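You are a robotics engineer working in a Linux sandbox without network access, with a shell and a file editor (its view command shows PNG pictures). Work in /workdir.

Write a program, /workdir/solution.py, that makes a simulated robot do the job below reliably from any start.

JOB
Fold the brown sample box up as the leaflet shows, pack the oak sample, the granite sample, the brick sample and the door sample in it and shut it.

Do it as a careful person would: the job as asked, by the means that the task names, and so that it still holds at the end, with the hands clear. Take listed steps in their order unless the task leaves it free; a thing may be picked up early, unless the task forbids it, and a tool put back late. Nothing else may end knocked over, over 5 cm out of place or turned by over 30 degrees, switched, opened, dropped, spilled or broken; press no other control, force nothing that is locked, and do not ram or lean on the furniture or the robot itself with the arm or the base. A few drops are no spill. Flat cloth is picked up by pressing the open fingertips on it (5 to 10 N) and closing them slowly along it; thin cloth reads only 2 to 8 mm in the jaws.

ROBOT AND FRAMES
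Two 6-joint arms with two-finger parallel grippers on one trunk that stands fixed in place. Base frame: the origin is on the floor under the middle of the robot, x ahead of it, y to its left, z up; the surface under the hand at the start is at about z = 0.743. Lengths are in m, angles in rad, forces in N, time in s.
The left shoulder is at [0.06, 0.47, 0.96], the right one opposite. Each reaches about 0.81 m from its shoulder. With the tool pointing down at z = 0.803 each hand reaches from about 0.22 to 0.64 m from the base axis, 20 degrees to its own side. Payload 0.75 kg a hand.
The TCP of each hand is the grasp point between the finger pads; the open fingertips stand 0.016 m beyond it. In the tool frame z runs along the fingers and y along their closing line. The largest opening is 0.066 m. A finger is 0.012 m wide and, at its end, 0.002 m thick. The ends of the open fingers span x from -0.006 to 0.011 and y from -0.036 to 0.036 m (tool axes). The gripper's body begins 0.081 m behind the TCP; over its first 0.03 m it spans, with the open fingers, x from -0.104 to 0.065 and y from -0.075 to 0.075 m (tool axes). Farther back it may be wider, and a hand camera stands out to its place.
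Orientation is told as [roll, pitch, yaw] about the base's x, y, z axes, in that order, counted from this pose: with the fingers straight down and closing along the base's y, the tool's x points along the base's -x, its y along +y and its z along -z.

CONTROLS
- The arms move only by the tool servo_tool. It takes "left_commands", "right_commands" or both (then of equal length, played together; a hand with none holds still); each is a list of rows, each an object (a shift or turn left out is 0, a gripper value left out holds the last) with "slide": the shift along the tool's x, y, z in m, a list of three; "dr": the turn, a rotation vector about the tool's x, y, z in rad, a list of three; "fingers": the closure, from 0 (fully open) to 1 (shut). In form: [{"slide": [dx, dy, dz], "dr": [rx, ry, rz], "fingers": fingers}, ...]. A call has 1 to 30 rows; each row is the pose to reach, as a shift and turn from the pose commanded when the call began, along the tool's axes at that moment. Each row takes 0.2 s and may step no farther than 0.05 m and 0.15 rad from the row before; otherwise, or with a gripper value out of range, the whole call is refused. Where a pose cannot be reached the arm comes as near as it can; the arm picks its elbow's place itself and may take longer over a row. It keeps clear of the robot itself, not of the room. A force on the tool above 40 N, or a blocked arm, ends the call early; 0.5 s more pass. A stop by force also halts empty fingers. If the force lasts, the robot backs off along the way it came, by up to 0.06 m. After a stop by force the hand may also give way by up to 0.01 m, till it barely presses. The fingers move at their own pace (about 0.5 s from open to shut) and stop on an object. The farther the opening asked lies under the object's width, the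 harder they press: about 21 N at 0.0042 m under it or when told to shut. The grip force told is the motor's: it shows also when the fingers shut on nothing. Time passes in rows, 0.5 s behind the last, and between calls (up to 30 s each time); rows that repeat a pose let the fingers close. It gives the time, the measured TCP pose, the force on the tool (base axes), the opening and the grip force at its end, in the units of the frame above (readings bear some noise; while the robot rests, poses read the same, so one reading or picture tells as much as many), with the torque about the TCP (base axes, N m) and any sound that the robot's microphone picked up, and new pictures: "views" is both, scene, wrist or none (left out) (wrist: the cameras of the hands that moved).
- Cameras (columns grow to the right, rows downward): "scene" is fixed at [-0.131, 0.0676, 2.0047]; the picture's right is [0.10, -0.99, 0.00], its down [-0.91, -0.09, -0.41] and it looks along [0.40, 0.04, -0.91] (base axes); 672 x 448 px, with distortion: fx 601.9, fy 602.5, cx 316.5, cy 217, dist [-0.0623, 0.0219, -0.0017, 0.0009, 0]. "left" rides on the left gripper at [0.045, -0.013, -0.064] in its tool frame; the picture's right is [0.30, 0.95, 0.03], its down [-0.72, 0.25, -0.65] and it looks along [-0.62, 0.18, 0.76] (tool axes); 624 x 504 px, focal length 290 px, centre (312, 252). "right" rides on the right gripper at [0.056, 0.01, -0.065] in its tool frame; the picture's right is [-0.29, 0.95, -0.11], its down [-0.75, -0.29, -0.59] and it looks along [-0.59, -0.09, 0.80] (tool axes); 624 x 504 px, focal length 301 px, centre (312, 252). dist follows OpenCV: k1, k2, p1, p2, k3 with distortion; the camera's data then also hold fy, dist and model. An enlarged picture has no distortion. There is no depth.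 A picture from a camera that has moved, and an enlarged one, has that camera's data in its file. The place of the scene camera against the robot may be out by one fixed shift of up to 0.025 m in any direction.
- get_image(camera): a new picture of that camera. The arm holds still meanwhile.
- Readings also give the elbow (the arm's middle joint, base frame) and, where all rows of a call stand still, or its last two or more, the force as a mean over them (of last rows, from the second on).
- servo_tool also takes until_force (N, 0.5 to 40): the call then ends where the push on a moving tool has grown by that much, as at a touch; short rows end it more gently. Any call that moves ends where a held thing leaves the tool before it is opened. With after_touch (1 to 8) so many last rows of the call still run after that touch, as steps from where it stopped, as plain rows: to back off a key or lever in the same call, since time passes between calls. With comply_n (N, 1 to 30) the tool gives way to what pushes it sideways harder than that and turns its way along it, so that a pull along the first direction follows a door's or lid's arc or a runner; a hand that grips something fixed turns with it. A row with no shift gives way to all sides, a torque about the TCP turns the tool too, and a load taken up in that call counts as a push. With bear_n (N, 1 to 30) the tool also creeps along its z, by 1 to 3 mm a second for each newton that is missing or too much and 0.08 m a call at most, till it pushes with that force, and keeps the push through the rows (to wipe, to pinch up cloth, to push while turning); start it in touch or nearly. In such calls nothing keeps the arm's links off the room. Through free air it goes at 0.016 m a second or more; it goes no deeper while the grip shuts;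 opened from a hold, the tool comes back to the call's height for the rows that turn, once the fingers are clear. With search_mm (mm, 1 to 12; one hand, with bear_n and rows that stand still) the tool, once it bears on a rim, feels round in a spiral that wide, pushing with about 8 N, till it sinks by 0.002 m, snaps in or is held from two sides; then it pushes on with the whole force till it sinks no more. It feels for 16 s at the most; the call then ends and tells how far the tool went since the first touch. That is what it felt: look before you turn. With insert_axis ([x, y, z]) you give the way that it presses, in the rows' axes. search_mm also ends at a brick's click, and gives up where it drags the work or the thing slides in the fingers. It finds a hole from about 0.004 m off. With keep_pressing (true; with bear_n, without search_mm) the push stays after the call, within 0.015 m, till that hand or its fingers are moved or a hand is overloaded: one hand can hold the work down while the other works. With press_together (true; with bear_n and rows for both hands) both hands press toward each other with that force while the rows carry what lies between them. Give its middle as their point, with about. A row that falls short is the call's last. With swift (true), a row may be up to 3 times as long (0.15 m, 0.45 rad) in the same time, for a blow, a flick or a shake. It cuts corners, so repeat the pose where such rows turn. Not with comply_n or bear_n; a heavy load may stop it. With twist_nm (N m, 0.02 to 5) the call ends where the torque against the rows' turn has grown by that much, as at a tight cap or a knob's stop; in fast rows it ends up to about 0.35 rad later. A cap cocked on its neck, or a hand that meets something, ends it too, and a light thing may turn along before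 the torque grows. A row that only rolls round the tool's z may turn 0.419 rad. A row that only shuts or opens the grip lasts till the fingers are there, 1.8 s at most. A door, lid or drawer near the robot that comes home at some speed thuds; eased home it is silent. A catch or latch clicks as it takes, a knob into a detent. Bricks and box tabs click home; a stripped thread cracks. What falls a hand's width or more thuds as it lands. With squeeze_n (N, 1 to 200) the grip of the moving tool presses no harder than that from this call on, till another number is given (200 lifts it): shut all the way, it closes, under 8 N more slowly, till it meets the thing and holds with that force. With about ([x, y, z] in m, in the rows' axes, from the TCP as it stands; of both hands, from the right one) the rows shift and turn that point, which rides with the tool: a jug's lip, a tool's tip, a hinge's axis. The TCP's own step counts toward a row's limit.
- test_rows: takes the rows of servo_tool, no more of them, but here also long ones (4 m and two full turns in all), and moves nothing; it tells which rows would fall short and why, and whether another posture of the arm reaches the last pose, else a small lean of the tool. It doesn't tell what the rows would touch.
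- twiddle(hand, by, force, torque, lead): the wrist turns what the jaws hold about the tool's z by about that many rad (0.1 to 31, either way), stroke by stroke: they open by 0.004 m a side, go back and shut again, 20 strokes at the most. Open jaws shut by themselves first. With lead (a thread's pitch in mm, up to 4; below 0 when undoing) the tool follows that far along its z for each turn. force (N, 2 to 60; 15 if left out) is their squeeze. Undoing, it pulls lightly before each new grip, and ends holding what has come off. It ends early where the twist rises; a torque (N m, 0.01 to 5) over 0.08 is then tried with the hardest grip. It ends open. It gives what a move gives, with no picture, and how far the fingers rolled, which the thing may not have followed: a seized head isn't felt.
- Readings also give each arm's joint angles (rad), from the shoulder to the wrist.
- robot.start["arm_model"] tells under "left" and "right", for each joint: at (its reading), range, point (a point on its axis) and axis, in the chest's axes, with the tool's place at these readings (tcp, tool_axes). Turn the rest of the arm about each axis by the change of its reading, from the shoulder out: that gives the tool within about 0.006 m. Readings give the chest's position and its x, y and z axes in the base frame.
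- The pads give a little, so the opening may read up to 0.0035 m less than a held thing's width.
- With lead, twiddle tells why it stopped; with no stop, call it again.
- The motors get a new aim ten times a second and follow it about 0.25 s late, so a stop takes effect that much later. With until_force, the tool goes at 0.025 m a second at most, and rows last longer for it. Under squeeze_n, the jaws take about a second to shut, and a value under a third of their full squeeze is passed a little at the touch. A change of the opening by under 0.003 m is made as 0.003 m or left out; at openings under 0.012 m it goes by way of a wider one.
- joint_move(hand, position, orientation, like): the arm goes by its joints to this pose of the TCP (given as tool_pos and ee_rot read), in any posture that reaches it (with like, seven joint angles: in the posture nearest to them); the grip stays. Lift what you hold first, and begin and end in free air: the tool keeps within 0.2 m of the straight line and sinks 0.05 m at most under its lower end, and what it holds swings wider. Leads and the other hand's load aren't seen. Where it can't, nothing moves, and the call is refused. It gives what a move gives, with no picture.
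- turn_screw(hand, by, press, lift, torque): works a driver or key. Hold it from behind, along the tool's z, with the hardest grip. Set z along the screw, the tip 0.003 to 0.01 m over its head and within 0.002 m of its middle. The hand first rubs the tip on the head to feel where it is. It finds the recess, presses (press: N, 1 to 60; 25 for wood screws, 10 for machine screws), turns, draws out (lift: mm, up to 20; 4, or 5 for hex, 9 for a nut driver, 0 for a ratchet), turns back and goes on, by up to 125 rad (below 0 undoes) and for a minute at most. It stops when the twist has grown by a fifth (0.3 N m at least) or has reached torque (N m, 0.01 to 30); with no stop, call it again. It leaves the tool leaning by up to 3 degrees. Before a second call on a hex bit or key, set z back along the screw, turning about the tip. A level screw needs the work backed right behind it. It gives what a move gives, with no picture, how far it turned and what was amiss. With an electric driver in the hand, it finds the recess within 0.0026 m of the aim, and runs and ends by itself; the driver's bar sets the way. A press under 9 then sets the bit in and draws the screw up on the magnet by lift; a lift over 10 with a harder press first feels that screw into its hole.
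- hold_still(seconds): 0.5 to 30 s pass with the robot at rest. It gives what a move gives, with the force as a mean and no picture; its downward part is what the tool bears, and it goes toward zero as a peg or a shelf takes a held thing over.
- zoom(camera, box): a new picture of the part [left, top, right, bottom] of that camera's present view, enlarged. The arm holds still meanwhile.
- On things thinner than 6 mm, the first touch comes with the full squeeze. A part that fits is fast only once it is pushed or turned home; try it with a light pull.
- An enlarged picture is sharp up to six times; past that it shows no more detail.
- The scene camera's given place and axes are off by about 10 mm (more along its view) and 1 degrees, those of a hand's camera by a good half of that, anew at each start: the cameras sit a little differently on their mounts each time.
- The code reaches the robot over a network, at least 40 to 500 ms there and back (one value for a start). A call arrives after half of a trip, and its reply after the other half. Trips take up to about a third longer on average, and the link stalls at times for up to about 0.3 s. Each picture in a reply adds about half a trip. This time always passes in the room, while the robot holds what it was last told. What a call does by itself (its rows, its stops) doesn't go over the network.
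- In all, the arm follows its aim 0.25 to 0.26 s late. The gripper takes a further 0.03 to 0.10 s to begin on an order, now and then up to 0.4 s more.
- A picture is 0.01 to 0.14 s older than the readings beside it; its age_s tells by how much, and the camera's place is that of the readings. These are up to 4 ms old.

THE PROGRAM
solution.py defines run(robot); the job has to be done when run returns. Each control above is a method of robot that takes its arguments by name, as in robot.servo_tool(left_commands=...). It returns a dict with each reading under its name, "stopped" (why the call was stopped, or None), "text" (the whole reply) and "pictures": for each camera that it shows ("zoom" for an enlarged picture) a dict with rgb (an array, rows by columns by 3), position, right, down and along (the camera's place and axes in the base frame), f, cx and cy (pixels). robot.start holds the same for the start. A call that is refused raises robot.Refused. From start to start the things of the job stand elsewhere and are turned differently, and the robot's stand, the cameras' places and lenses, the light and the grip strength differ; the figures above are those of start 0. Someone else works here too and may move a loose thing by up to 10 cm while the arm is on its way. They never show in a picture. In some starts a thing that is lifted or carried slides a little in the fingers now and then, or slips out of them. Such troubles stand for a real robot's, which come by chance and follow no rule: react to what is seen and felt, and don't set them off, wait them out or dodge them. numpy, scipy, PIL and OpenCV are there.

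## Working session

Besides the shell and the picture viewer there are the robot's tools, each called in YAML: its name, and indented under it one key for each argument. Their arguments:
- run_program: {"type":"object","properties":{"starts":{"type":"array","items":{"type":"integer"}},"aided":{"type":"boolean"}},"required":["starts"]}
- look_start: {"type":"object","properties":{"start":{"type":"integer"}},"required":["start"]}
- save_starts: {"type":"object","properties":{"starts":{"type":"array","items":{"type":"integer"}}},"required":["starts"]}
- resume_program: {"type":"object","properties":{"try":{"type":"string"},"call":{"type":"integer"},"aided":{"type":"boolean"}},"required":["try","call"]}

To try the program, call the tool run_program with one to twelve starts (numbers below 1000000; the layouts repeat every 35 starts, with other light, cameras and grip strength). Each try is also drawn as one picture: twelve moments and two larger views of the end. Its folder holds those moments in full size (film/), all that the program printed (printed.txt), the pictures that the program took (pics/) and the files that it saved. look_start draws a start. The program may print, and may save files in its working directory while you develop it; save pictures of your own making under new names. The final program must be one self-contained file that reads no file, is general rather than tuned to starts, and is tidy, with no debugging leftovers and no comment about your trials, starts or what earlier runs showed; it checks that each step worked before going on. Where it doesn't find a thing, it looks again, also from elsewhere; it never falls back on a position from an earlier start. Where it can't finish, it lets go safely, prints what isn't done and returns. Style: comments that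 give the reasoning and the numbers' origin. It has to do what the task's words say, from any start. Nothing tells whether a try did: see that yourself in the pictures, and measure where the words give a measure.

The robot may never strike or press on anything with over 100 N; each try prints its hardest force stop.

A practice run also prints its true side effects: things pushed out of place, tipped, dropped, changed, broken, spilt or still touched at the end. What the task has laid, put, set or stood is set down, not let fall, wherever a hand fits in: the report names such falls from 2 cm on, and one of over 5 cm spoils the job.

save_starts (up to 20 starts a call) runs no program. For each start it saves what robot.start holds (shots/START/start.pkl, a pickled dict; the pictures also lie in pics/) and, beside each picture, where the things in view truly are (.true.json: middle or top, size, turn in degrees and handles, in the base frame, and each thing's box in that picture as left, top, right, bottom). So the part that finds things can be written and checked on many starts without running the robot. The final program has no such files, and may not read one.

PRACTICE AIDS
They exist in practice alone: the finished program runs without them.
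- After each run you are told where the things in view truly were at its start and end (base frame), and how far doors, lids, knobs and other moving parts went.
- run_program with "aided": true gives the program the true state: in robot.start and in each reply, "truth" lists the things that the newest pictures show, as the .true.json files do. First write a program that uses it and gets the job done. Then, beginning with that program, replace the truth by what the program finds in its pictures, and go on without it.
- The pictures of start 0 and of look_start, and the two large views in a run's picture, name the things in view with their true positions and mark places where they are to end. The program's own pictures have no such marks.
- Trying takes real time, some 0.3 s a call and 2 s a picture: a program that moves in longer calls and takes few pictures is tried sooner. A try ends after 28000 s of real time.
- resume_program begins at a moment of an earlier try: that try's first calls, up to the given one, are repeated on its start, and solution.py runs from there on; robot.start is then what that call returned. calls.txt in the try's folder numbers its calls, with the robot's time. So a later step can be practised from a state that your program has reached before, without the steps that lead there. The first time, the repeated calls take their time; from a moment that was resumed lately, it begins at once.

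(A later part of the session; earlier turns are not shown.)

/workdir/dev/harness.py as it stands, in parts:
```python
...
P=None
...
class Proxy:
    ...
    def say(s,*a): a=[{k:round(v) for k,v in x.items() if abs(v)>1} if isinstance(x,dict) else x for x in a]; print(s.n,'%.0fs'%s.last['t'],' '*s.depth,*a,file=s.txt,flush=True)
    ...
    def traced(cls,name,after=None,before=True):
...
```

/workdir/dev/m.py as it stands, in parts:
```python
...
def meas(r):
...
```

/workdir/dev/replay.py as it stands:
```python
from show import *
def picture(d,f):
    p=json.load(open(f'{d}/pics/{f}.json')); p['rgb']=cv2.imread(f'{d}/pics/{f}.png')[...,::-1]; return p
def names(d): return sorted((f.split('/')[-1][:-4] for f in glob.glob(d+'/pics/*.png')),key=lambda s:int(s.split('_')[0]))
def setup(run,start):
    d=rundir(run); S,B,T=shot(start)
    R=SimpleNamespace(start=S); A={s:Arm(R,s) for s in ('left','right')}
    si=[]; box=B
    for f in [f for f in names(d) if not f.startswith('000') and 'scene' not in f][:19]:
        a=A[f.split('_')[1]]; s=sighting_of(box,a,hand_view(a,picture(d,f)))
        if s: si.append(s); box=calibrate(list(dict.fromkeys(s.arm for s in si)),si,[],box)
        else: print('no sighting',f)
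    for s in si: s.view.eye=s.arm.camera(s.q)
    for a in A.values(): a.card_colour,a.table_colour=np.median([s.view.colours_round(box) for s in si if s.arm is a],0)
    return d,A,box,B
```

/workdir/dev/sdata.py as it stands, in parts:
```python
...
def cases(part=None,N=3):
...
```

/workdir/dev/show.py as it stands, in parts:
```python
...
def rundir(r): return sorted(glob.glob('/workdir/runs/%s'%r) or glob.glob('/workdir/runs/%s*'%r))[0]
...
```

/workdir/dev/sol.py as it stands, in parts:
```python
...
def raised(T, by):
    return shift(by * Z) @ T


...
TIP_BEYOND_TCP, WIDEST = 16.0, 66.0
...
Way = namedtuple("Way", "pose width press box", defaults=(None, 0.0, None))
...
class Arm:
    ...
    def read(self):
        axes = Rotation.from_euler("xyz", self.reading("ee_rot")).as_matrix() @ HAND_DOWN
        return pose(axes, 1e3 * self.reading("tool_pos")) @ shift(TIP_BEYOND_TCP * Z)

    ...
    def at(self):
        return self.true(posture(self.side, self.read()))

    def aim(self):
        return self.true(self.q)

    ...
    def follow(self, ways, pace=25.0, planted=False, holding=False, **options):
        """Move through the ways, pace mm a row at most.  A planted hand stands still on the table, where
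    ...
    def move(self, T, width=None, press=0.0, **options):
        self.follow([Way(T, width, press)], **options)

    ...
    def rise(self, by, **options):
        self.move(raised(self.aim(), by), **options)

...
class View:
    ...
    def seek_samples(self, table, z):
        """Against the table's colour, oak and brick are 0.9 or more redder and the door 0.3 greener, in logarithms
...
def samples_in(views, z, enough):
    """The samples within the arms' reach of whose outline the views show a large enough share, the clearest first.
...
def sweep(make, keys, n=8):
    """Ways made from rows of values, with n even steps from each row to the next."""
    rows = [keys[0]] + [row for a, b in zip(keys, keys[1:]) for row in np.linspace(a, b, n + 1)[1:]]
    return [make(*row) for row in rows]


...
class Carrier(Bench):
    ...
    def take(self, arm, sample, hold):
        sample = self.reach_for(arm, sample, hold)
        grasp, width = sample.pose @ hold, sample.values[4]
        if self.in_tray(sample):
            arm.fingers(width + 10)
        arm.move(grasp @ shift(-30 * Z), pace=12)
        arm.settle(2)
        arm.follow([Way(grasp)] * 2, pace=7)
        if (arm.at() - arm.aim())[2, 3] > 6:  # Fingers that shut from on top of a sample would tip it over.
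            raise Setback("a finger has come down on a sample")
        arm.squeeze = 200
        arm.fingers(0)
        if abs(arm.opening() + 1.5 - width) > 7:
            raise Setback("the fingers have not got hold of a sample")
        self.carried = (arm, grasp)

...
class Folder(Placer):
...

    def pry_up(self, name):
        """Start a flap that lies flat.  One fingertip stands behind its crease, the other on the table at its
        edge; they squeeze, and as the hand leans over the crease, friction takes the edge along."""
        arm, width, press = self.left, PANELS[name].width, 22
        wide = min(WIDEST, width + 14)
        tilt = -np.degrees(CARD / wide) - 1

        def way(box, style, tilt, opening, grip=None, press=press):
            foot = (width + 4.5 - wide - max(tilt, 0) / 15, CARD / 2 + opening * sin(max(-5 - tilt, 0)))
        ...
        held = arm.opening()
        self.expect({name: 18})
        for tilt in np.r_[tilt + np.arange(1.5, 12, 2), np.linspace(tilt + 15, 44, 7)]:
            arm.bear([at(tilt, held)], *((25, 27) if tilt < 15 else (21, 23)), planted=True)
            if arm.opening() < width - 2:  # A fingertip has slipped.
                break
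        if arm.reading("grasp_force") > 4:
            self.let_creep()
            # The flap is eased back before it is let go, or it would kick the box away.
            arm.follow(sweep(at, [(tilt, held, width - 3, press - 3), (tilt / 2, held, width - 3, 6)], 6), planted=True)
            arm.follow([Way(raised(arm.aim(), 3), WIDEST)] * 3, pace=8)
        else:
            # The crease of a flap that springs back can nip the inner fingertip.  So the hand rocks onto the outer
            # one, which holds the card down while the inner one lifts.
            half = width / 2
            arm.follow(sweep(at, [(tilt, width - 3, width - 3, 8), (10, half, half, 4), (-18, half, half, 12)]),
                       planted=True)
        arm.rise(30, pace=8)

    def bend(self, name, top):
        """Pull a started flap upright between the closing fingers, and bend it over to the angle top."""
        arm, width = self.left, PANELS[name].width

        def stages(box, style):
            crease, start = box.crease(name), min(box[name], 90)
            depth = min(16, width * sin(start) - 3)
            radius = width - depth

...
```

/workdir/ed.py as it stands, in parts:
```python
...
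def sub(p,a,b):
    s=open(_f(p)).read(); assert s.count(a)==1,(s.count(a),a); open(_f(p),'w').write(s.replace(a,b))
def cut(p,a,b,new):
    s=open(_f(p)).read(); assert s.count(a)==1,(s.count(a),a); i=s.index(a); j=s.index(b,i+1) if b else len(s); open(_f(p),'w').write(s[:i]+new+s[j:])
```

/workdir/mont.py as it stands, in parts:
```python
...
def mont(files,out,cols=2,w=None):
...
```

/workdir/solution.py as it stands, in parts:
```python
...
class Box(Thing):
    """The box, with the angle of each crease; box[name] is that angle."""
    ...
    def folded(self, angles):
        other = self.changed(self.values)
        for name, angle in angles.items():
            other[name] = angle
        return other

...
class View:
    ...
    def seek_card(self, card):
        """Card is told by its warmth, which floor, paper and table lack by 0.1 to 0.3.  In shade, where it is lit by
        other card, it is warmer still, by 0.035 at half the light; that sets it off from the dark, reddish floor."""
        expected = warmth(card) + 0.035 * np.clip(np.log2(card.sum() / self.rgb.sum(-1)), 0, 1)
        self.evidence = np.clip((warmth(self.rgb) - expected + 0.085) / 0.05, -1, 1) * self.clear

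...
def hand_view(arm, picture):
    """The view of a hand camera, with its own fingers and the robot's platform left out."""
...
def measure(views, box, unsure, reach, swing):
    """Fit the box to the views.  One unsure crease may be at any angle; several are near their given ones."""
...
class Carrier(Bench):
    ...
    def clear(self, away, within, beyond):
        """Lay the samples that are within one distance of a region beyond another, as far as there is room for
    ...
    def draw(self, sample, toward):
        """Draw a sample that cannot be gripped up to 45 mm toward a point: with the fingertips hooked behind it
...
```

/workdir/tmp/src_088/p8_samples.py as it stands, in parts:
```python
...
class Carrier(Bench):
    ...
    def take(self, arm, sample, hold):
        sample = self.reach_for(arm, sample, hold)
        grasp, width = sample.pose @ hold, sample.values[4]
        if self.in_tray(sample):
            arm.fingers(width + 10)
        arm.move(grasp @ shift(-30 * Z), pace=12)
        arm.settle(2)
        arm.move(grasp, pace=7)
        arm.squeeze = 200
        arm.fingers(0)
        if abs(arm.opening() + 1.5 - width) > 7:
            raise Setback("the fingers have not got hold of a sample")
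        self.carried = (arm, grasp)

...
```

resume_program:
  try: "088_start152"
  call: 230
  aided: true

```text
start 152: the program ran to its end; ended at 530 s after 6 calls; force stops 0; side effects: none; picture: runs/094_start152/film.png
truly, at the start (base frame, m): brown sample box middle [0.375, 0.388, 0.732], turned 13.0 degrees; oak sample middle [0.322, 0.025, 0.741], turned -145.0 degrees; brown sample box inside top [0.374, 0.389, 0.734], turned 13.0 degrees; granite sample middle [0.509, 0.095, 0.741], turned -120.0 degrees; brick sample middle [0.425, 0.074, 0.74], turned 78.0 degrees; door sample middle [0.504, 0.001, 0.739], turned 82.0 degrees; brown sample box back wall middle [0.349, 0.494, 0.732], turned to -0.0 degrees (shut 90.0, open 0.0); brown sample box right side middle [0.495, 0.417, 0.732], turned to 0.0 degrees (shut 90.0, open 0.0); brown sample box right back ear middle [0.47, 0.521, 0.732], turned to 0.0 degrees (shut 90.0, open 0.0); brown sample box left side middle [0.254, 0.359, 0.732], turned to 0.0 degrees (shut 90.0, open 0.0); brown sample box front wall middle [0.4, 0.281, 0.732], turned to -0.0 degrees (shut 90.0, open 0.0); leaflet middle [0.613, 0.527, 0.863], turned -79.0 degrees; brown sample box left back ear middle [0.229, 0.464, 0.732], turned to 0.0 degrees (shut 90.0, open 0.0); brown sample box lid middle [0.325, 0.595, 0.732], turned to 0.0 degrees (shut 90.0, open 0.0); brown sample box wall top middle [0.407, 0.251, 0.732], turned to -0.0 degrees (shut 90.0, open 0.0); brown sample box right front ear middle [0.52, 0.312, 0.732], turned to -0.0 degrees (shut 90.0, open 0.0)
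truly, at the end (base frame, m): brown sample box middle [0.391, 0.34, 0.732], turned 16.0 degrees; oak sample middle [0.322, 0.025, 0.741], turned -145.0 degrees; brown sample box inside top [0.39, 0.342, 0.734], turned 16.0 degrees; granite sample middle [0.509, 0.095, 0.741], turned -120.0 degrees; brick sample middle [0.425, 0.074, 0.74], turned 78.0 degrees; door sample middle [0.504, 0.001, 0.739], turned 82.0 degrees; brown sample box left side middle [0.272, 0.307, 0.738], turned to 11.8 degrees (shut 90.0, open 0.0); brown sample box left front ear middle [0.302, 0.203, 0.738], turned to 0.1 degrees (shut 90.0, open 0.0); brown sample box left back ear middle [0.243, 0.41, 0.738], turned to 0.1 degrees (shut 90.0, open 0.0); brown sample box front wall middle [0.421, 0.235, 0.733], turned to 0.6 degrees (shut 90.0, open 0.0); brown sample box back wall middle [0.361, 0.446, 0.732], turned to -0.0 degrees (shut 90.0, open 0.0); brown sample box wall top middle [0.429, 0.206, 0.733], turned to 0.2 degrees (shut 90.0, open 0.0); brown sample box right side middle [0.486, 0.367, 0.76], turned to 85.9 degrees (shut 90.0, open 0.0); brown sample box inner wall middle [0.437, 0.176, 0.734], turned to 0.2 degrees (shut 90.0, open 0.0); brown sample box left lid wing middle [0.223, 0.518, 0.733], turned to 1.0 degrees (shut 90.0, open 0.0); brown sample box right front ear middle [0.519, 0.266, 0.759], turned to -9.4 degrees (shut 90.0, open 0.0)
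truly, parts that move: brown sample box back wall turns from 90 (shut) to 0 (open) degrees: -0 at the start, -1.5 to 1.8 on the way, -0 at the end; brown sample box right side turns from 90 (shut) to 0 (open) degrees: 0 at the start, 0 to 86.2 on the way, 85.9 at the end; brown sample box right back ear turns from 90 (shut) to 0 (open) degrees: 0 at the start, 0 to 0 on the way, 0 at the end; brown sample box left side turns from 90 (shut) to 0 (open) degrees: 0 at the start, 0 to 13.2 on the way, 11.8 at the end; brown sample box front wall turns from 90 (shut) to 0 (open) degrees: -0 at the start, -0 to 0.6 on the way, 0.6 at the end; brown sample box left back ear turns from 90 (shut) to 0 (open) degrees: 0 at the start, 0 to 0.3 on the way, 0.1 at the end; brown sample box lid turns from 90 (shut) to 0 (open) degrees: 0 at the start, -0.3 to 0 on the way, -0.3 at the end; brown sample box wall top turns from 90 (shut) to 0 (open) degrees: -0 at the start, -0 to 0.2 on the way, 0.2 at the end
517.0 [0.3039, 0.3172, 0.7575] [-5.5, 0.8, 15.3] 0.0499 0.1 [{'centre': [0.403, 0.356, 0.732], 'tilt': 0}, {'centre': [0.289, 0.309, 0.739], 'now': 13.2}]
in_place 0.06666666666666667 share 0.7575757575757576 50 [399.56491223 309.90643201  24.77287407] 30.0
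521.6 [0.2911, 0.3126, 0.7974] [-0.5, 0.4, -3.3] 0.066 0.2 [{'centre': [0.401, 0.362, 0.758], 'tilt': 8}, {'centre': [0.289, 0.313, 0.78], 'now': 10.4}]
527.6 [0.2882, 0.3001, 0.7521] [-1.6, -0.2, 16.0] 0.0278 0.1 [{'centre': [0.402, 0.356, 0.739], 'tilt': 4}, {'centre': [0.286, 0.313, 0.732], 'now': 4.2}]
in_place 0.09210526315789473 share 0.926829268292683 76 [385.00855664 345.67892898  16.64803231] 12.06986627402058
530.0 [0.2923, 0.31, 0.7976] [-3.0, 1.5, 0.4] 0.066 0.1 [{'centre': [0.391, 0.34, 0.732], 'tilt': 0}, {'centre': [0.272, 0.307, 0.738], 'now': 11.8}]
```

```bash
cd /workdir && cp tmp/sol_088.py solution.py; ls runs/094_start152/pics; grep -n "def hand_view" -A14 src/*.py; cat > dev/d2.py <<'E'
from replay import *
d,A,box,B=setup('088_start152',152); arm=A['left']; name='near side'
true=Box(np.r_[403,356,23,np.zeros(15)]+np.r_[(box.values-B.values)[:3],np.zeros(15)],731.).folded({'far side':86,name:18,'far front ear':-9,'far back ear':-9})
d=rundir('094'); ims=[]
for n in names(d):
    view=hand_view(arm,picture(d,n)); view.seek_card(arm.card_colour); fs=[]
    for up in (0,40):
        f=measure([view],Box(true.values,true.z+up),[name],20,5); print(n,up,round(f.share,2),f.points,f.thing.values[:3]-true.values[:3],f.thing[name]); fs.append(f.thing)
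    ims.append(draw(view,*fs))
mont(ims,'tmp/o.png',2)
E
./py dev/d2.py
```

```text
276_left.json
276_left.png
279_left.json
279_left.png
src/p5_finding.py:1:def hand_view(arm, picture):
src/p5_finding.py-2-    """The view of a hand camera, with its own fingers and the robot's platform left out."""
src/p5_finding.py-3-    q = posture(arm.side, camera_pose(picture) @ inv(arm.mount))
src/p5_finding.py-4-    view = View(picture, arm.camera(q))
src/p5_finding.py-5-    for side in (-1, 1):
src/p5_finding.py-6-        view.hide(moved(arm.true(q), (FINGER + arm.opening() / 2 * Y) * (1, side, 1)))
src/p5_finding.py-7-    view.hide_platform()
src/p5_finding.py-8-    return view
src/p5_finding.py-9-
src/p5_finding.py-10-
src/p5_finding.py-11-# A hand camera's view of the flat blank: the joint readings, the camera's pose in the blank's frame as the
src/p5_finding.py-12-# picture alone tells it, and the matrix that weighs an error of that pose.
src/p5_finding.py-13-Sighting = namedtuple("Sighting", "arm q view eye weight")
src/p5_finding.py-14-
src/p5_finding.py-15-
276_left 0 0.76 50 [  3.4 -49.9   0.6] 30.0
276_left 40 1.0 46 [-0.6  7.4  0.3] 19.0
279_left 0 0.93 76 [-11.2 -14.1  -7.5] 12.069866303458118
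279_left 40 0.46 26 [ 3.3 -3.9 -7.4] 7.0
```

View /workdir/tmp/o.png

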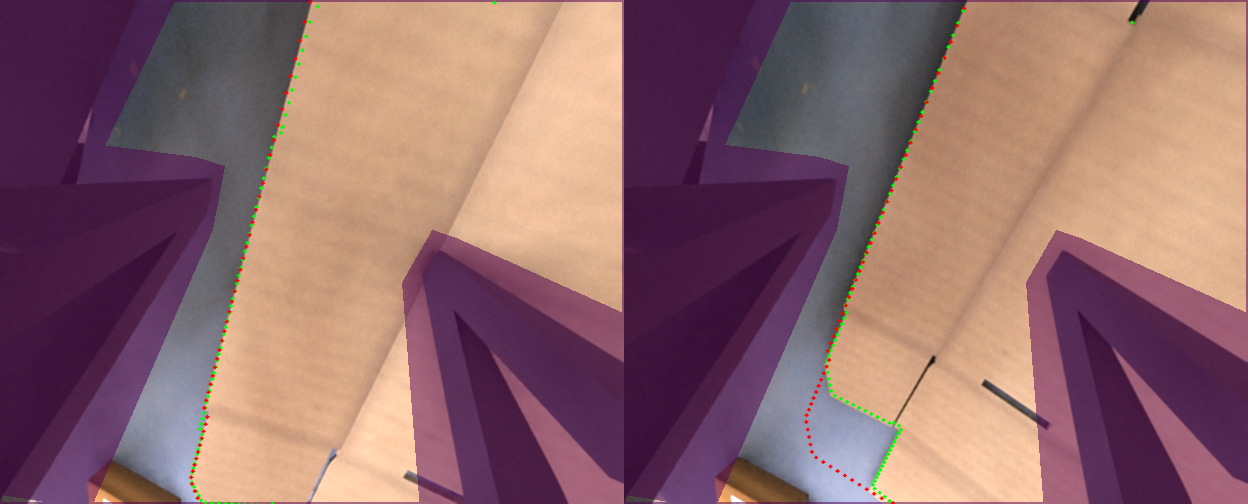

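```bash
cd /workdir && cat > tmp/e.py <<'E'
from ed import *
cut('a','''            # The flap is eased back before it is let go''','''    def bend(''','''        # The flap is eased back before it is let go, or it would kick the box away.
        arm.follow(sweep(lambda tilt, press: at(tilt, held, None, press), [(tilt, press - 3), (tilt / 2, 6)], 6),
                   planted=True)
        arm.follow([Way(raised(arm.aim(), 3), WIDEST)] * 3 + [Way(raised(arm.aim(), 40))] * 2, pace=8)
        if self.hangs(name, 40):  # The crease has nipped the inner fingertip.  Rocking onto the outer one frees it.
            arm.follow(sweep(at, [(tilt / 2, WIDEST, WIDEST, 0), (10, 27, 27, 4), (-18, 27, 27, 12)]), pace=8)
            arm.rise(30, pace=8)

''')
sub('a','''    def pry_up(self, name):''','''    def hangs(self, name, height):
        """Whether a flap's outline fits clearly better to a box at this height than to one on the table."""
        view = self.picture(self.left)
        view.seek_card(self.left.card_colour)
        low, high = (measure([view], Box(self.box.values, self.box.z + up), [name], 20, 5) for up in (0, height))
        return high.share > max(low.share + 0.1, 0.8)

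    def pry_up(self, name):''')
sub(8,'''        arm.follow([Way(grasp)] * 2, pace=7)
        if (arm.at() - arm.aim())[2, 3] > 6:''','''        arm.move(grasp, pace=7)
        if (arm.at() - arm.aim())[2, 3] > 7:''')
E
PYTHONPATH=. python3 tmp/e.py; cat ed.py; diff -r tmp/src_088 src; cat dev/harness.py tmp/stub.py
```

```text
"""sub(file, old, new): exact, unique replacement; cut(file, start, end, new): replace from start up to end."""
import glob
def _f(p): return glob.glob(f'/workdir/src/p{p}*.py')[0] if len(str(p))==1 else p
def sub(p,a,b):
    s=open(_f(p)).read(); assert s.count(a)==1,(s.count(a),a); open(_f(p),'w').write(s.replace(a,b))
def cut(p,a,b,new):
    s=open(_f(p)).read(); assert s.count(a)==1,(s.count(a),a); i=s.index(a); j=s.index(b,i+1) if b else len(s); open(_f(p),'w').write(s[:i]+new+s[j:])
diff -r tmp/src_088/p5_finding.py src/p5_finding.py
153c153
< def samples_in(views, z, sizes, enough):
---
> def samples_in(views, z, enough):
155c155,156
<     They are fitted wherever something of a sample's size has bare ground round it."""
---
>     They are fitted, lying flat or on an edge, wherever something of a sample's size has bare ground round it."""
>     sizes = np.array(Sample.USUAL)[[[0, 1, 2], [0, 2, 1]]]
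diff -r tmp/src_088/p8_samples.py src/p8_samples.py
55,56c55,56
<         views, strays, sizes = [], [], [Sample.USUAL]
<         if self.underway:  # It may have slipped into the tray, or have tumbled off a wall onto its edge.
---
>         views, strays = [], []
>         if self.underway:  # It may have slipped into the tray.
58d57
<             sizes.append(self.underway.values[[3, 5, 4]])
67c66
<             self.room.samples = strays + samples_in(views, self.box.z, sizes, enough)
---
>             self.room.samples = strays + samples_in(views, self.box.z, enough)
115a115,116
>         if (arm.at() - arm.aim())[2, 3] > 7:  # Fingers that shut from on top of a sample would tip it over.
>             raise Setback("a finger has come down on a sample")
diff -r tmp/src_088/pa_folding.py src/pa_folding.py
24a25,31
>     def hangs(self, name, height):
>         """Whether a flap's outline fits clearly better to a box at this height than to one on the table."""
>         view = self.picture(self.left)
>         view.seek_card(self.left.card_colour)
>         low, high = (measure([view], Box(self.box.values, self.box.z + up), [name], 20, 5) for up in (0, height))
>         return high.share > max(low.share + 0.1, 0.8)
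> 
33c40
<             foot = (width + 4.5 - wide - max(tilt, 0) / 15, CARD / 2)
---
>             foot = (width + 4.5 - wide - max(tilt, 0) / 15, CARD / 2 + opening * sin(max(-5 - tilt, 0)))
67c74,77
<         arm.follow([Way(raised(arm.aim(), 3), WIDEST)] * 3 + [Way(raised(arm.aim(), 30))], pace=8)
---
>         arm.follow([Way(raised(arm.aim(), 3), WIDEST)] * 3 + [Way(raised(arm.aim(), 40))] * 2, pace=8)
>         if self.hangs(name, 40):  # The crease has nipped the inner fingertip.  Rocking onto the outer one frees it.
>             arm.follow(sweep(at, [(tilt / 2, WIDEST, WIDEST, 0), (10, 27, 27, 4), (-18, 27, 27, 12)]), pace=8)
>             arm.rise(30, pace=8)
diff -r tmp/src_088/pb_packing.py src/pb_packing.py
28c28
<         self.focus = 20 * Z
---
>         self.focus = (-25, 0, 20)  # The pictures show less on the near side of the focus than beyond it.
"""Development wrapper: logs calls, truth and states; resumes from saved states."""
import sys, pickle, glob, time, traceback, functools, copy
import numpy as np
np.set_printoptions(precision=1,suppress=True,linewidth=220)
P=None
def _proxy(): return P
SHORT={'bottom':'b','front wall':'fw','wall top':'wt','inner wall':'iw','back wall':'bw','lid':'l','tuck':'lf','far side':'rs','near side':'ls','far front ear':'rfe','near front ear':'lfe','far back ear':'rbe','near back ear':'lbe','far wing':'rlw','near wing':'llw'}
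class Proxy:
    def __init__(s,robot): s.r=robot; s.start=robot.start; s.n=0; s.log=[]; s.truth={}; s.ang={}; s.last=robot.start; s.fmax=0; s.txt=open('log.txt','w'); s.states=[]; s.meas=[]; s.depth=0
    def __reduce__(s): return _proxy,()
    def say(s,*a): a=[{k:round(v) for k,v in x.items() if abs(v)>1} if isinstance(x,dict) else x for x in a]; print(s.n,'%.0fs'%s.last['t'],' '*s.depth,*a,file=s.txt,flush=True)
    def __getattr__(s,name):
        if name.startswith('__'): raise AttributeError(name)
        f=getattr(s.r,name)
        if name=='Refused': return f
        def call(**kw):
            try: r=f(**kw)
            except s.r.Refused as e: s.say('REFUSED',name,str(e)[:200]); raise
            s.n+=1
            if 'left_tool_pos' in r: s.last=r; s.fmax=max(s.fmax,np.linalg.norm(r['left_ft_force']))
            e={k:v for k,v in r.items() if k!='pictures'}; e['call']=name; e['n']=s.n; e['pictures']={c:{k:v for k,v in p.items() if k!='rgb'} for c,p in r.get('pictures',{}).items()}
            for c,p in r.get('pictures',{}).items(): p['id']=(s.n,c)
            if hasattr(s,'job'): e['at']=s.job.left.aim(); e['st']={h:(a.command.copy(),a.q.copy(),a.drift.copy(),kw.get(h+'_commands',[None])[-1],len(kw.get(h+'_commands',[]))) for h in ('left','right') for a in [getattr(s.job,h)]}
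            s.log.append(e)
            for o in r.get('truth') or []:
                s.truth[o['name']]=o
                if 'now' in o: s.ang[''.join(w[0] for w in o['name'].split()[3:])]=o['now']
            if r.get('stopped'): s.say('STOP',r['stopped'][:110])
            for l in r['text'].split('\n'):
                if 'heard' in l or 'reach' in l: s.say('!',l[:170])
            return r
        return call
def fmt(a):
    if isinstance(a,(float,np.floating)): return '%.1f'%a
    if isinstance(a,np.ndarray) and a.shape==(4,4): return str(a[:3,3].round())
    if hasattr(a,'values') and not callable(a.values): return str(a.values[:3].round())
    if callable(a): return ''
    if isinstance(a,(tuple,list)): return ' '.join(map(fmt,a))
    return str(a)[:40]
def state(job):
    b=job.box; T=P.truth.get('brown sample box'); L=P.__dict__.setdefault('shown',{}); o=[]
    for n,k in SHORT.items():
        v=(b[n],P.ang.get(k,np.nan))
        if max(abs(np.nan_to_num(np.subtract(v,L.get(n,(0,0))))))>2: L[n]=np.nan_to_num(v); o.append('%s=%.0f/%.0f'%(k,*v))
    return ' '.join(['%.0f %.0f %.1f'%tuple(b.values[:3])]+(['(d%.0f,%.0f,%.0f t%s)'%(*(b.values[:3]-[T['centre'][0]*1e3,T['centre'][1]*1e3,T['yaw']]),T.get('tilt'))] if T else [])+o).replace('/nan','')
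def nearest(s):
    o=[(np.linalg.norm(np.array(o['centre'][:2])*1e3-s.values[:2]),n,o) for n,o in P.truth.items() if n.endswith('sample') and 'goal' not in n]
    if not o: return ''
    d,n,o=min(o,key=lambda x:x[0]); return '%s d%s %.0f size%s'%(n[:5],(s.values[:2]-np.array(o['centre'][:2])*1e3).round(),(s.values[2]-o['yaw']+90)%180-90,np.array(o.get('size',0))*1e3) if d<40 else '-'
def instrument(M):
    def traced(cls,name,after=None,before=True):
        f=getattr(cls,name,None)
        if f is None: return
        @functools.wraps(f)
        def g(*a,**k):
            if before: P.say(name,fmt([getattr(x,'side',x) for x in a[1:]])); P.depth+=1
            try: r=f(*a,**k)
            except M.Setback as e:
                if not hasattr(e,'told'): e.told=1; P.say('SETBACK in',name,str(e)[:100])
                raise
            finally: P.depth-=before
            if after: after(r,*a)
            return r
        setattr(cls,name,g)
    def looked(r,job,*a): P.say('look',state(job),'n%d %.2f F%.0f'%(P.fit.points,P.fit.share,P.fmax)); P.fmax=0; keep()
    def measured(r,views,box,*a): P.fit=r if P.__dict__.get('fitn')!=P.n or r.points*r.share**3>P.fit.points*P.fit.share**3 else P.fit; P.fitn=P.n; P.meas.append(dict(n=P.n,views=[(v.lens,v.eye,np.packbits(v.clear>0)) for v in views],box=(box.values.copy(),box.z),args=a,out=r.thing.values.copy(),ang=dict(P.ang),truth=dict(P.truth)))
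    for n in [n for c in M.Job.__mro__[:-1] for n,f in vars(c).items() if callable(f) and n[0]!='_' and n not in ('steps','pinch','steady','stop_steadying','withdraw','lid_gap','expect','rests','best_rest','free_round','from_box','room_for','in_tray','hemmed_in','look_in_tray','count_as_packed','release','reach_for','handle','let_creep','lean_share','work','park','travel','picture','scene','view_from','look','hover','handles','choose','approach','for_samples','samples_in','sight_blank','touch_blank','find_blank','attempt')]: traced(M.Job,n)
    traced(M.Job,'look',looked,False); traced(M,'measure',measured,False)
    traced(M,'in_place',lambda r,*a:r<.8 and P.say('in_place %.2f'%r),False)
    traced(M,'fit_sample',lambda r,*a:P.say('sample',r.thing.values,r.points,'%.2f'%r.share,M.is_sample(r,.5),nearest(r.thing)),False)
    traced(M,'find_in_tray',lambda r,v,b,s:P.say('tray',M.moved(M.inv(b.pose),r[0].pose[:3,3])[:2].round(),'%.2f'%r[1]),False)
    traced(M.Arm,'bear',lambda r,*a:None,False)
    traced(M.Room,'choose',lambda r,*a:P.say('choose',r[0].round(),*r[1],'lee %.0f'%r[2]),False)
    traced(M,'lid_rise',lambda r,*a:P.say('lid_gap',r),False)
    traced(M,'sighting_of',lambda r,*a:r or P.say('no sighting'),False)
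    traced(M,'find_leaflet',lambda r,*a:P.say('leaflet',fmt(r)),False)
def keep():
    j=copy.copy(P.job)
    for k in ('sightings','scene_view'): j.__dict__.pop(k,None)
    P.states.append((P.n,P.last['t'],np.array(P.last['left_tool_pos']),P.step,pickle.dumps(j),dict(P.ang)))
def main(M,until=99,extra=None,step=None):
    instrument(M)
    def run(robot):
        global P; P=Proxy(robot); P.step=0; t0=time.time()
        if robot.start['t']<.5: P.job=M.Job(P)
        else:
            for f in sorted(glob.glob('/workdir/runs/*/states.pkl'))[::-1]:
                m=[s for s in pickle.load(open(f,'rb')) if abs(robot.start['t']-s[1])<1.5 and abs(s[2]-robot.start['left_tool_pos']).max()<.002]
                if m: P.n,_,_,P.step,j,P.ang=m[-1]; P.job=pickle.loads(j); break
        for k,v in vars(M.Job(P)).items() if 'left' in robot.start.get('pictures',{}) and 'right' in robot.start['pictures'] else dict(outcomes=[{}],packed=[],carried=None).items(): P.job.__dict__.setdefault(k,v)
        for a in (P.job.left,P.job.right): a.__dict__.setdefault('clicks',2*P.job.__dict__.get('front_locked',0))
        if step is not None: P.step=step
        try:
            for P.step,(_,f) in list(enumerate(P.job.steps()))[P.step:until]:
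                if P.n: keep()
                P.job.attempt(_,f)
            P.step=max(P.step,min(until,len(list(P.job.steps())))); keep()
            if extra: extra(P.job,P)
            P.say('DONE',state(P.job))
        except Exception: P.say('FAILED',[(f.name,f.lineno) for f in traceback.extract_tb(sys.exc_info()[2]) if f.name!='g'][-5:],repr(sys.exc_info()[1])[:300])
        finally:
            P.say('real %.0fs cpu %.0fs'%(time.time()-t0,time.process_time()))
            for n in ('log','states','meas'): pickle.dump(getattr(P,n),open(n+'.pkl','wb'))
    return run
import sys; sys.path.insert(0,'/workdir/dev')
import sol, harness
run=harness.main(sol)
```

```bash
cd /workdir && python3 - <<'E'
s=open('dev/harness.py').read()
s=s.replace("'steps','pinch',","'steps','hangs','pinch',")
s=s.replace("P.fitn=P.n; P.meas.append(dict(n=P.n,","P.fitn=P.n; P.meas.append(dict(n=P.n,share=r.share,points=r.points,")
s=s.replace("    traced(M.Arm,'bear'","    traced(M.Job,'hangs',lambda r,*a:P.say('hangs',r,' '.join('%.2f(%d)'%(m['share'],m['points']) for m in P.meas[-2:]),'t%s'%P.truth['brown sample box'].get('tilt')),False)\n    traced(M.Job,'take',lambda r,j,a,*b:P.say('took dz %.1f'%(a.at()-a.aim())[2,3]),False)\n    traced(M.Arm,'bear'")
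open('dev/harness.py','w').write(s)
E
cat > dev/d.py <<'E'
from sdata import *
import sys
part=int(sys.argv[1])
for st,a,box,V,sm,T in cases(part):
    for v in V: v.seek_samples(a.table_colour,box.z)
    F=samples_in(V,box.z,0.5)
    bad=[(k,f.values.round()) for k,f in enumerate(F) if min(norm(f.values[:2]-s.values[:2]) for s in sm.values())>15 or f.values[5]>30]
    if bad: print(st,len(F),bad,flush=True)
print('done')
E
(OMP_NUM_THREADS=1 ./py dev/d.py 0 > tmp/a0.txt 2>&1 & sleep 2; OMP_NUM_THREADS=1 ./py dev/d.py 1 > tmp/a1.txt 2>&1; wait); cat tmp/a0.txt tmp/a1.txt
```

```text
20 6 [(4, array([710., 339.,  68.,  67.,  45.,  21.])), (5, array([694., 172.,  92.,  68.,  43.,  20.]))]
22 6 [(4, array([663., 246.,  68.,  72.,  52.,  21.])), (5, array([626.,  56.,  89.,  76.,  18.,  45.]))]
24 6 [(4, array([661., 304.,  68.,  68.,  43.,  21.])), (5, array([654., 143., 112.,  69.,  49.,  21.]))]
26 5 [(4, array([696.,  22.,  94.,  78.,  20.,  45.]))]
28 5 [(4, array([648., 295.,  40.,  72.,  45.,  21.]))]
30 5 [(4, array([784.,  16.,   9.,  70.,  50.,  21.]))]
123 5 [(2, array([603., 225.,  66.,  73.,  45.,  20.]))]
135 5 [(4, array([785.,  17.,  10.,  72.,  50.,  21.]))]
33 5 [(4, array([707., 239.,  57.,  80.,  46.,  21.]))]
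done
25 5 [(4, array([605., 167.,  36.,  72.,  45.,  20.]))]
27 5 [(4, array([651., 195.,  -1.,  69.,  48.,  21.]))]
29 5 [(4, array([727.,  31., 106.,  71.,  45.,  21.]))]
31 5 [(4, array([660., 311.,  35.,  82.,  45.,  21.]))]
107 5 [(4, array([674., 241.,  64.,  83.,  51.,  21.]))]
113 7 [(4, array([679., 255., 158.,  68.,  45.,  20.])), (5, array([634.,  50.,  87.,  76.,  19.,  45.])), (6, array([656., 209., 153.,  68.,  45.,  21.]))]
120 5 [(4, array([767., 221.,  54.,  83.,  49.,  21.]))]
32 5 [(3, array([762., 302.,  56.,  68.,  27.,  45.])), (4, array([717., 167.,  53.,  74.,  49.,  21.]))]
34 5 [(4, array([ 430., -396.,   97.,   69.,   27.,   45.]))]
done
```

```bash
cd /workdir && cat > dev/d.py <<'E'
from sdata import *
import sys, sol
part=int(sys.argv[1]); orig=sol.is_sample; log=[]
def spy(fit,e):
    r=orig(fit,e)
    if r: log.append(fit)
    return r
sol.is_sample=spy; ims=[]
for st,a,box,V,sm,T in cases(part):
    if st not in (22,26,30,135,29,113,34,32,123): continue
    for v in V: v.seek_samples(a.table_colour,box.z)
    log.clear(); F=samples_in(V,box.z,0.5)
    print(st,[(round(f.share,2),f.points,f.thing.values.round().tolist()) for f in log if min(norm(f.thing.values[:2]-s.values[:2]) for s in sm.values())>15],T['leaflet']['centre'],flush=True)
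E
(OMP_NUM_THREADS=1 ./py dev/d.py 0 > tmp/a0.txt 2>&1 & sleep 2; OMP_NUM_THREADS=1 ./py dev/d.py 1 > tmp/a1.txt 2>&1; wait); cat tmp/a0.txt tmp/a1.txt; cp tmp/stub.py solution.py
```

```text
Traceback (most recent call last):
  File "/workdir/dev/d.py", line 13, in <module>
    print(st,[(round(f.share,2),f.points,f.thing.values.round().tolist()) for f in log if min(norm(f.thing.values[:2]-s.values[:2]) for s in sm.values())>15],T['leaflet']['centre'],flush=True)
                                                                                                                                                              ~^^^^^^^^^^^
KeyError: 'leaflet'
Traceback (most recent call last):
  File "/workdir/dev/d.py", line 13, in <module>
    print(st,[(round(f.share,2),f.points,f.thing.values.round().tolist()) for f in log if min(norm(f.thing.values[:2]-s.values[:2]) for s in sm.values())>15],T['leaflet']['centre'],flush=True)
                                                                                                                                                              ~^^^^^^^^^^^
KeyError: 'leaflet'
```

```bash
cd /workdir && sed -i "s/T\['leaflet'\]\['centre'\]/T.get('leaflet',{}).get('centre')/" dev/d.py; (OMP_NUM_THREADS=1 ./py dev/d.py 0 > tmp/a0.txt 2>&1 & sleep 2; OMP_NUM_THREADS=1 ./py dev/d.py 1 > tmp/a1.txt 2>&1; wait); cat tmp/a0.txt tmp/a1.txt
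```

```text
22 [(np.float64(0.67), 48, [663.0, 246.0, 68.0, 72.0, 52.0, 21.0]), (np.float64(0.54), 55, [626.0, 56.0, 89.0, 76.0, 18.0, 45.0])] None
26 [(np.float64(0.62), 87, [696.0, 22.0, 94.0, 78.0, 20.0, 45.0])] None
30 [(np.float64(0.59), 52, [784.0, 16.0, 9.0, 70.0, 50.0, 21.0])] None
123 [(np.float64(1.0), 49, [603.0, 225.0, 66.0, 73.0, 45.0, 20.0])] [0.635, 0.166, 0.876]
135 [(np.float64(0.57), 43, [785.0, 17.0, 10.0, 72.0, 50.0, 21.0])] None
29 [(np.float64(0.52), 45, [727.0, 31.0, 106.0, 71.0, 45.0, 21.0])] None
113 [(np.float64(0.57), 25, [679.0, 255.0, 158.0, 68.0, 45.0, 20.0]), (np.float64(0.55), 63, [634.0, 50.0, 87.0, 76.0, 19.0, 45.0]), (np.float64(0.54), 25, [656.0, 209.0, 153.0, 68.0, 45.0, 21.0])] None
32 [(np.float64(0.93), 27, [762.0, 302.0, 56.0, 68.0, 27.0, 45.0]), (np.float64(0.71), 51, [717.0, 167.0, 53.0, 74.0, 49.0, 21.0])] None
34 [(np.float64(0.51), 31, [430.0, -396.0, 97.0, 69.0, 27.0, 45.0])] None
```

run_program:
  starts: [175,176,177,178,179,180,181,182,183,184,185,186]
  aided: true

```text
start 175: the program ran to its end; ended at 3699 s after 1267 calls; force stops 0; side effects: none; picture: runs/095_start175/film.png
truly, at the start (base frame, m): brown sample box middle [0.335, 0.189, 0.745], turned 25.0 degrees; oak sample middle [0.542, -0.071, 0.755], turned 105.0 degrees; brown sample box inside top [0.335, 0.191, 0.746], turned 25.0 degrees; granite sample middle [0.396, -0.039, 0.754], turned -169.0 degrees; door sample middle [0.421, -0.134, 0.753], turned 32.0 degrees; brown sample box inner wall middle [0.407, 0.035, 0.745], turned to -0.0 degrees (shut 90.0, open 0.0); brown sample box left side middle [0.223, 0.137, 0.745], turned to 0.0 degrees (shut 90.0, open 0.0); brown sample box front wall middle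 [0.382, 0.09, 0.745], turned to -0.0 degrees (shut 90.0, open 0.0); brown sample box wall top middle [0.395, 0.062, 0.745], turned to -0.0 degrees (shut 90.0, open 0.0); brown sample box left front ear middle [0.268, 0.039, 0.745], turned to -0.0 degrees (shut 90.0, open 0.0); brown sample box back wall middle [0.289, 0.288, 0.745], turned to -0.0 degrees (shut 90.0, open 0.0); brown sample box left back ear middle [0.177, 0.234, 0.745], turned to 0.0 degrees (shut 90.0, open 0.0); brown sample box right side middle [0.448, 0.242, 0.745], turned to 0.0 degrees (shut 90.0, open 0.0); brown sample box right front ear middle [0.493, 0.144, 0.745], turned to -0.0 degrees (shut 90.0, open 0.0); brown sample box right back ear middle [0.402, 0.339, 0.745], turned to 0.0 degrees (shut 90.0, open 0.0); brown sample box lid middle [0.245, 0.383, 0.745], turned to 0.0 degrees (shut 90.0, open 0.0)
truly, at the end (base frame, m): brown sample box middle [0.38, 0.264, 0.745], turned 16.0 degrees; brown sample box left back ear middle [0.294, 0.321, 0.772], turned to 89.5 degrees (shut 90.0, open 0.0); brown sample box back wall middle [0.358, 0.343, 0.772], turned to 87.8 degrees (shut 90.0, open 0.0); brown sample box lid middle [0.378, 0.271, 0.796], turned to 94.5 degrees (shut 90.0, open 0.0); brown sample box left lid wing middle [0.292, 0.244, 0.775], turned to 94.0 degrees (shut 90.0, open 0.0); brown sample box left side middle [0.287, 0.238, 0.772], turned to 89.8 degrees (shut 90.0, open 0.0); brown sample box right side middle [0.473, 0.29, 0.772], turned to 89.7 degrees (shut 90.0, open 0.0); brown sample box wall top middle [0.401, 0.188, 0.8], turned to 81.3 degrees (shut 90.0, open 0.0); brown sample box lid flap middle [0.399, 0.196, 0.77], turned to 85.3 degrees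 (shut 90.0, open 0.0); brown sample box inner wall middle [0.4, 0.192, 0.774], turned to 97.8 degrees (shut 90.0, open 0.0); brown sample box front wall middle [0.402, 0.185, 0.772], turned to 89.6 degrees (shut 90.0, open 0.0); leaflet middle [0.64, 0.374, 0.876], turned -74.0 degrees; air scrubber switch middle [0.489, -0.359, 0.615], turned to -0.0 degrees (shut 0.0, open 50.0)
truly, parts that move: brown sample box inner wall turns from 90 (shut) to 0 (open) degrees: -0 at the start, -0 to 107.8 on the way, 97.8 at the end; brown sample box left side turns from 90 (shut) to 0 (open) degrees: 0 at the start, 0 to 144.7 on the way, 89.8 at the end; brown sample box front wall turns from 90 (shut) to 0 (open) degrees: -0 at the start, -0.3 to 90.6 on the way, 89.6 at the end; brown sample box wall top turns from 90 (shut) to 0 (open) degrees: -0 at the start, -0 to 97.6 on the way, 81.3 at the end; brown sample box left front ear turns from 90 (shut) to 0 (open) degrees: -0 at the start, -19.3 to 141.2 on the way, 89.6 at the end; brown sample box back wall turns from 90 (shut) to 0 (open) degrees: -0 at the start, -2.2 to 88.2 on the way, 87.8 at the end; brown sample box left back ear turns from 90 (shut) to 0 (open) degrees: 0 at the start, -8.4 to 146.3 on the way, 89.5 at the end; brown sample box right side turns from 90 (shut) to 0 (open) degrees: 0 at the start, 0 to 146.5 on the way, 89.7 at the end
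Setback while trying to pack sample 4 of 4: the fingers have not got hold of a sample.
Setback while trying to pack sample 4 of 4: stopped in row 6 (left hand): the held thing left the tool; the commanded pose is now the measured one.

start 176: the program ran to its end; ended at 2609 s after 1105 calls; force stops 0; side effects: none; picture: runs/095_start176/film.png
truly, at the start (base frame, m): brown sample box middle [0.473, 0.166, 0.732], turned -17.0 degrees; oak sample middle [0.427, -0.122, 0.741], turned 47.0 degrees; brown sample box inside top [0.473, 0.167, 0.734], turned -17.0 degrees; granite sample middle [0.522, -0.228, 0.741], turned -84.0 degrees; brick sample middle [0.351, -0.209, 0.74], turned -66.0 degrees; door sample middle [0.569, -0.08, 0.739], turned 177.0 degrees; brown sample box left front ear middle [0.323, 0.098, 0.732], turned to -0.0 degrees (shut 90.0, open 0.0); brown sample box wall top middle [0.433, 0.031, 0.732], turned to -0.0 degrees (shut 90.0, open 0.0); brown sample box front wall middle [0.441, 0.061, 0.732], turned to -0.0 degrees (shut 90.0, open 0.0); brown sample box inner wall middle [0.424, 0.002, 0.732], turned to -0.0 degrees (shut 90.0, open 0.0); brown sample box left side middle [0.354, 0.201, 0.732], turned to 0.0 degrees (shut 90.0, open 0.0); brown sample box right front ear middle [0.561, 0.027, 0.732], turned to -0.0 degrees (shut 90.0, open 0.0); brown sample box left back ear middle [0.385, 0.304, 0.732], turned to 0.0 degrees (shut 90.0, open 0.0); brown sample box back wall middle [0.504, 0.27, 0.732], turned to -0.0 degrees (shut 90.0, open 0.0); brown sample box right side middle [0.592, 0.13, 0.732], turned to 0.0 degrees (shut 90.0, open 0.0); brown sample box right back ear middle [0.623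, 0.233, 0.732], turned to 0.0 degrees (shut 90.0, open 0.0)
truly, at the end (base frame, m): brown sample box left lid wing middle [0.377, 0.27, 0.763], turned to 98.4 degrees (shut 90.0, open 0.0); brown sample box left side middle [0.368, 0.267, 0.76], turned to 89.7 degrees (shut 90.0, open 0.0); brown sample box back wall middle [0.484, 0.321, 0.76], turned to 87.9 degrees (shut 90.0, open 0.0); brown sample box lid middle [0.463, 0.248, 0.784], turned to 94.6 degrees (shut 90.0, open 0.0); brown sample box wall top middle [0.44, 0.166, 0.787], turned to 86.0 degrees (shut 90.0, open 0.0); brown sample box lid flap middle [0.443, 0.174, 0.758], turned to 85.2 degrees (shut 90.0, open 0.0); brown sample box inner wall middle [0.441, 0.169, 0.761], turned to 93.3 degrees (shut 90.0, open 0.0); brown sample box front wall middle [0.439, 0.163, 0.76], turned to 89.5 degrees (shut 90.0, open 0.0); air scrubber switch middle [0.364, -0.451, 0.603], turned to -0.0 degrees (shut 0.0, open 50.0); brown sample box right lid wing middle [0.548, 0.222, 0.763], turned to 100.1 degrees (shut 90.0, open 0.0); brown sample box right side middle [0.554, 0.215, 0.76], turned to 89.7 degrees (shut 90.0, open 0.0)
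truly, parts that move: brown sample box left front ear turns from 90 (shut) to 0 (open) degrees: -0 at the start, -16.3 to 141.1 on the way, 89.6 at the end; brown sample box wall top turns from 90 (shut) to 0 (open) degrees: -0 at the start, -0 to 97.7 on the way, 86 at the end; brown sample box front wall turns from 90 (shut) to 0 (open) degrees: -0 at the start, -1.2 to 91.2 on the way, 89.5 at the end; brown sample box inner wall turns from 90 (shut) to 0 (open) degrees: -0 at the start, -0 to 106.6 on the way, 93.3 at the end; brown sample box left side turns from 90 (shut) to 0 (open) degrees: 0 at the start, 0 to 143.5 on the way, 89.7 at the end; brown sample box right front ear turns from 90 (shut) to 0 (open) degrees: -0 at the start, -22.1 to 139.4 on the way, 89.6 at the end; brown sample box left back ear turns from 90 (shut) to 0 (open) degrees: 0 at the start, -16.5 to 148.2 on the way, 89.5 at the end; brown sample box back wall turns from 90 (shut) to 0 (open) degrees: -0 at the start, -2 to 90.5 on the way, 87.9 at the end

start 177: the program ran to its end; ended at 2691 s after 954 calls; force stops 1, the hardest at 40 N; side effects: none; picture: runs/095_start177/film.png
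truly, at the start (base frame, m): brown sample box middle [0.338, 0.257, 0.751], turned 30.0 degrees; oak sample middle [0.3, -0.161, 0.76], turned -106.0 degrees; brown sample box inside top [0.337, 0.259, 0.753], turned 30.0 degrees; granite sample middle [0.318, -0.041, 0.759], turned 62.0 degrees; brick sample middle [0.44, -0.078, 0.76], turned -179.0 degrees; door sample middle [0.558, -0.108, 0.759], turned -2.0 degrees; brown sample box front wall middle [0.392, 0.162, 0.751], turned to -0.0 degrees (shut 90.0, open 0.0); brown sample box wall top middle [0.407, 0.136, 0.751], turned to -0.0 degrees (shut 90.0, open 0.0); brown sample box inner wall middle [0.423, 0.109, 0.751], turned to -0.0 degrees (shut 90.0, open 0.0); brown sample box left side middle [0.23, 0.195, 0.751], turned to 0.0 degrees (shut 90.0, open 0.0); brown sample box left front ear middle [0.284, 0.102, 0.751], turned to -0.0 degrees (shut 90.0, open 0.0); brown sample box right side middle [0.445, 0.319, 0.751], turned to -0.0 degrees (shut 90.0, open 0.0); brown sample box right front ear middle [0.499, 0.226, 0.751], turned to -0.0 degrees (shut 90.0, open 0.0); brown sample box back wall middle [0.283, 0.352, 0.751], turned to -0.0 degrees (shut 90.0, open 0.0); brown sample box left back ear middle [0.177, 0.289, 0.751], turned to 0.0 degrees (shut 90.0, open 0.0); brown sample box right back ear middle [0.392, 0.412, 0.751], turned to 0.0 degrees (shut 90.0, open 0.0)
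truly, at the end (base frame, m): brown sample box middle [0.366, 0.238, 0.751], turned 15.0 degrees; brown sample box back wall middle [0.345, 0.318, 0.779], turned to 88.1 degrees (shut 90.0, open 0.0); brown sample box left back ear middle [0.281, 0.297, 0.779], turned to 89.9 degrees (shut 90.0, open 0.0); brown sample box lid middle [0.364, 0.245, 0.803], turned to 94.3 degrees (shut 90.0, open 0.0); brown sample box left lid wing middle [0.277, 0.22, 0.782], turned to 95.0 degrees (shut 90.0, open 0.0); brown sample box left side middle [0.272, 0.214, 0.779], turned to 89.7 degrees (shut 90.0, open 0.0); brown sample box right side middle [0.459, 0.263, 0.779], turned to 89.7 degrees (shut 90.0, open 0.0); brown sample box wall top middle [0.386, 0.162, 0.806], turned to 85.1 degrees (shut 90.0, open 0.0); brown sample box lid flap middle [0.384, 0.17, 0.776], turned to 85.5 degrees (shut 90.0, open 0.0); brown sample box inner wall middle [0.385, 0.166, 0.78], turned to 94.2 degrees (shut 90.0, open 0.0); brown sample box front wall middle [0.386, 0.159, 0.779], turned to 89.5 degrees (shut 90.0, open 0.0); air scrubber switch middle [0.419, -0.38, 0.622], turned to -0.0 degrees (shut 0.0, open 50.0)
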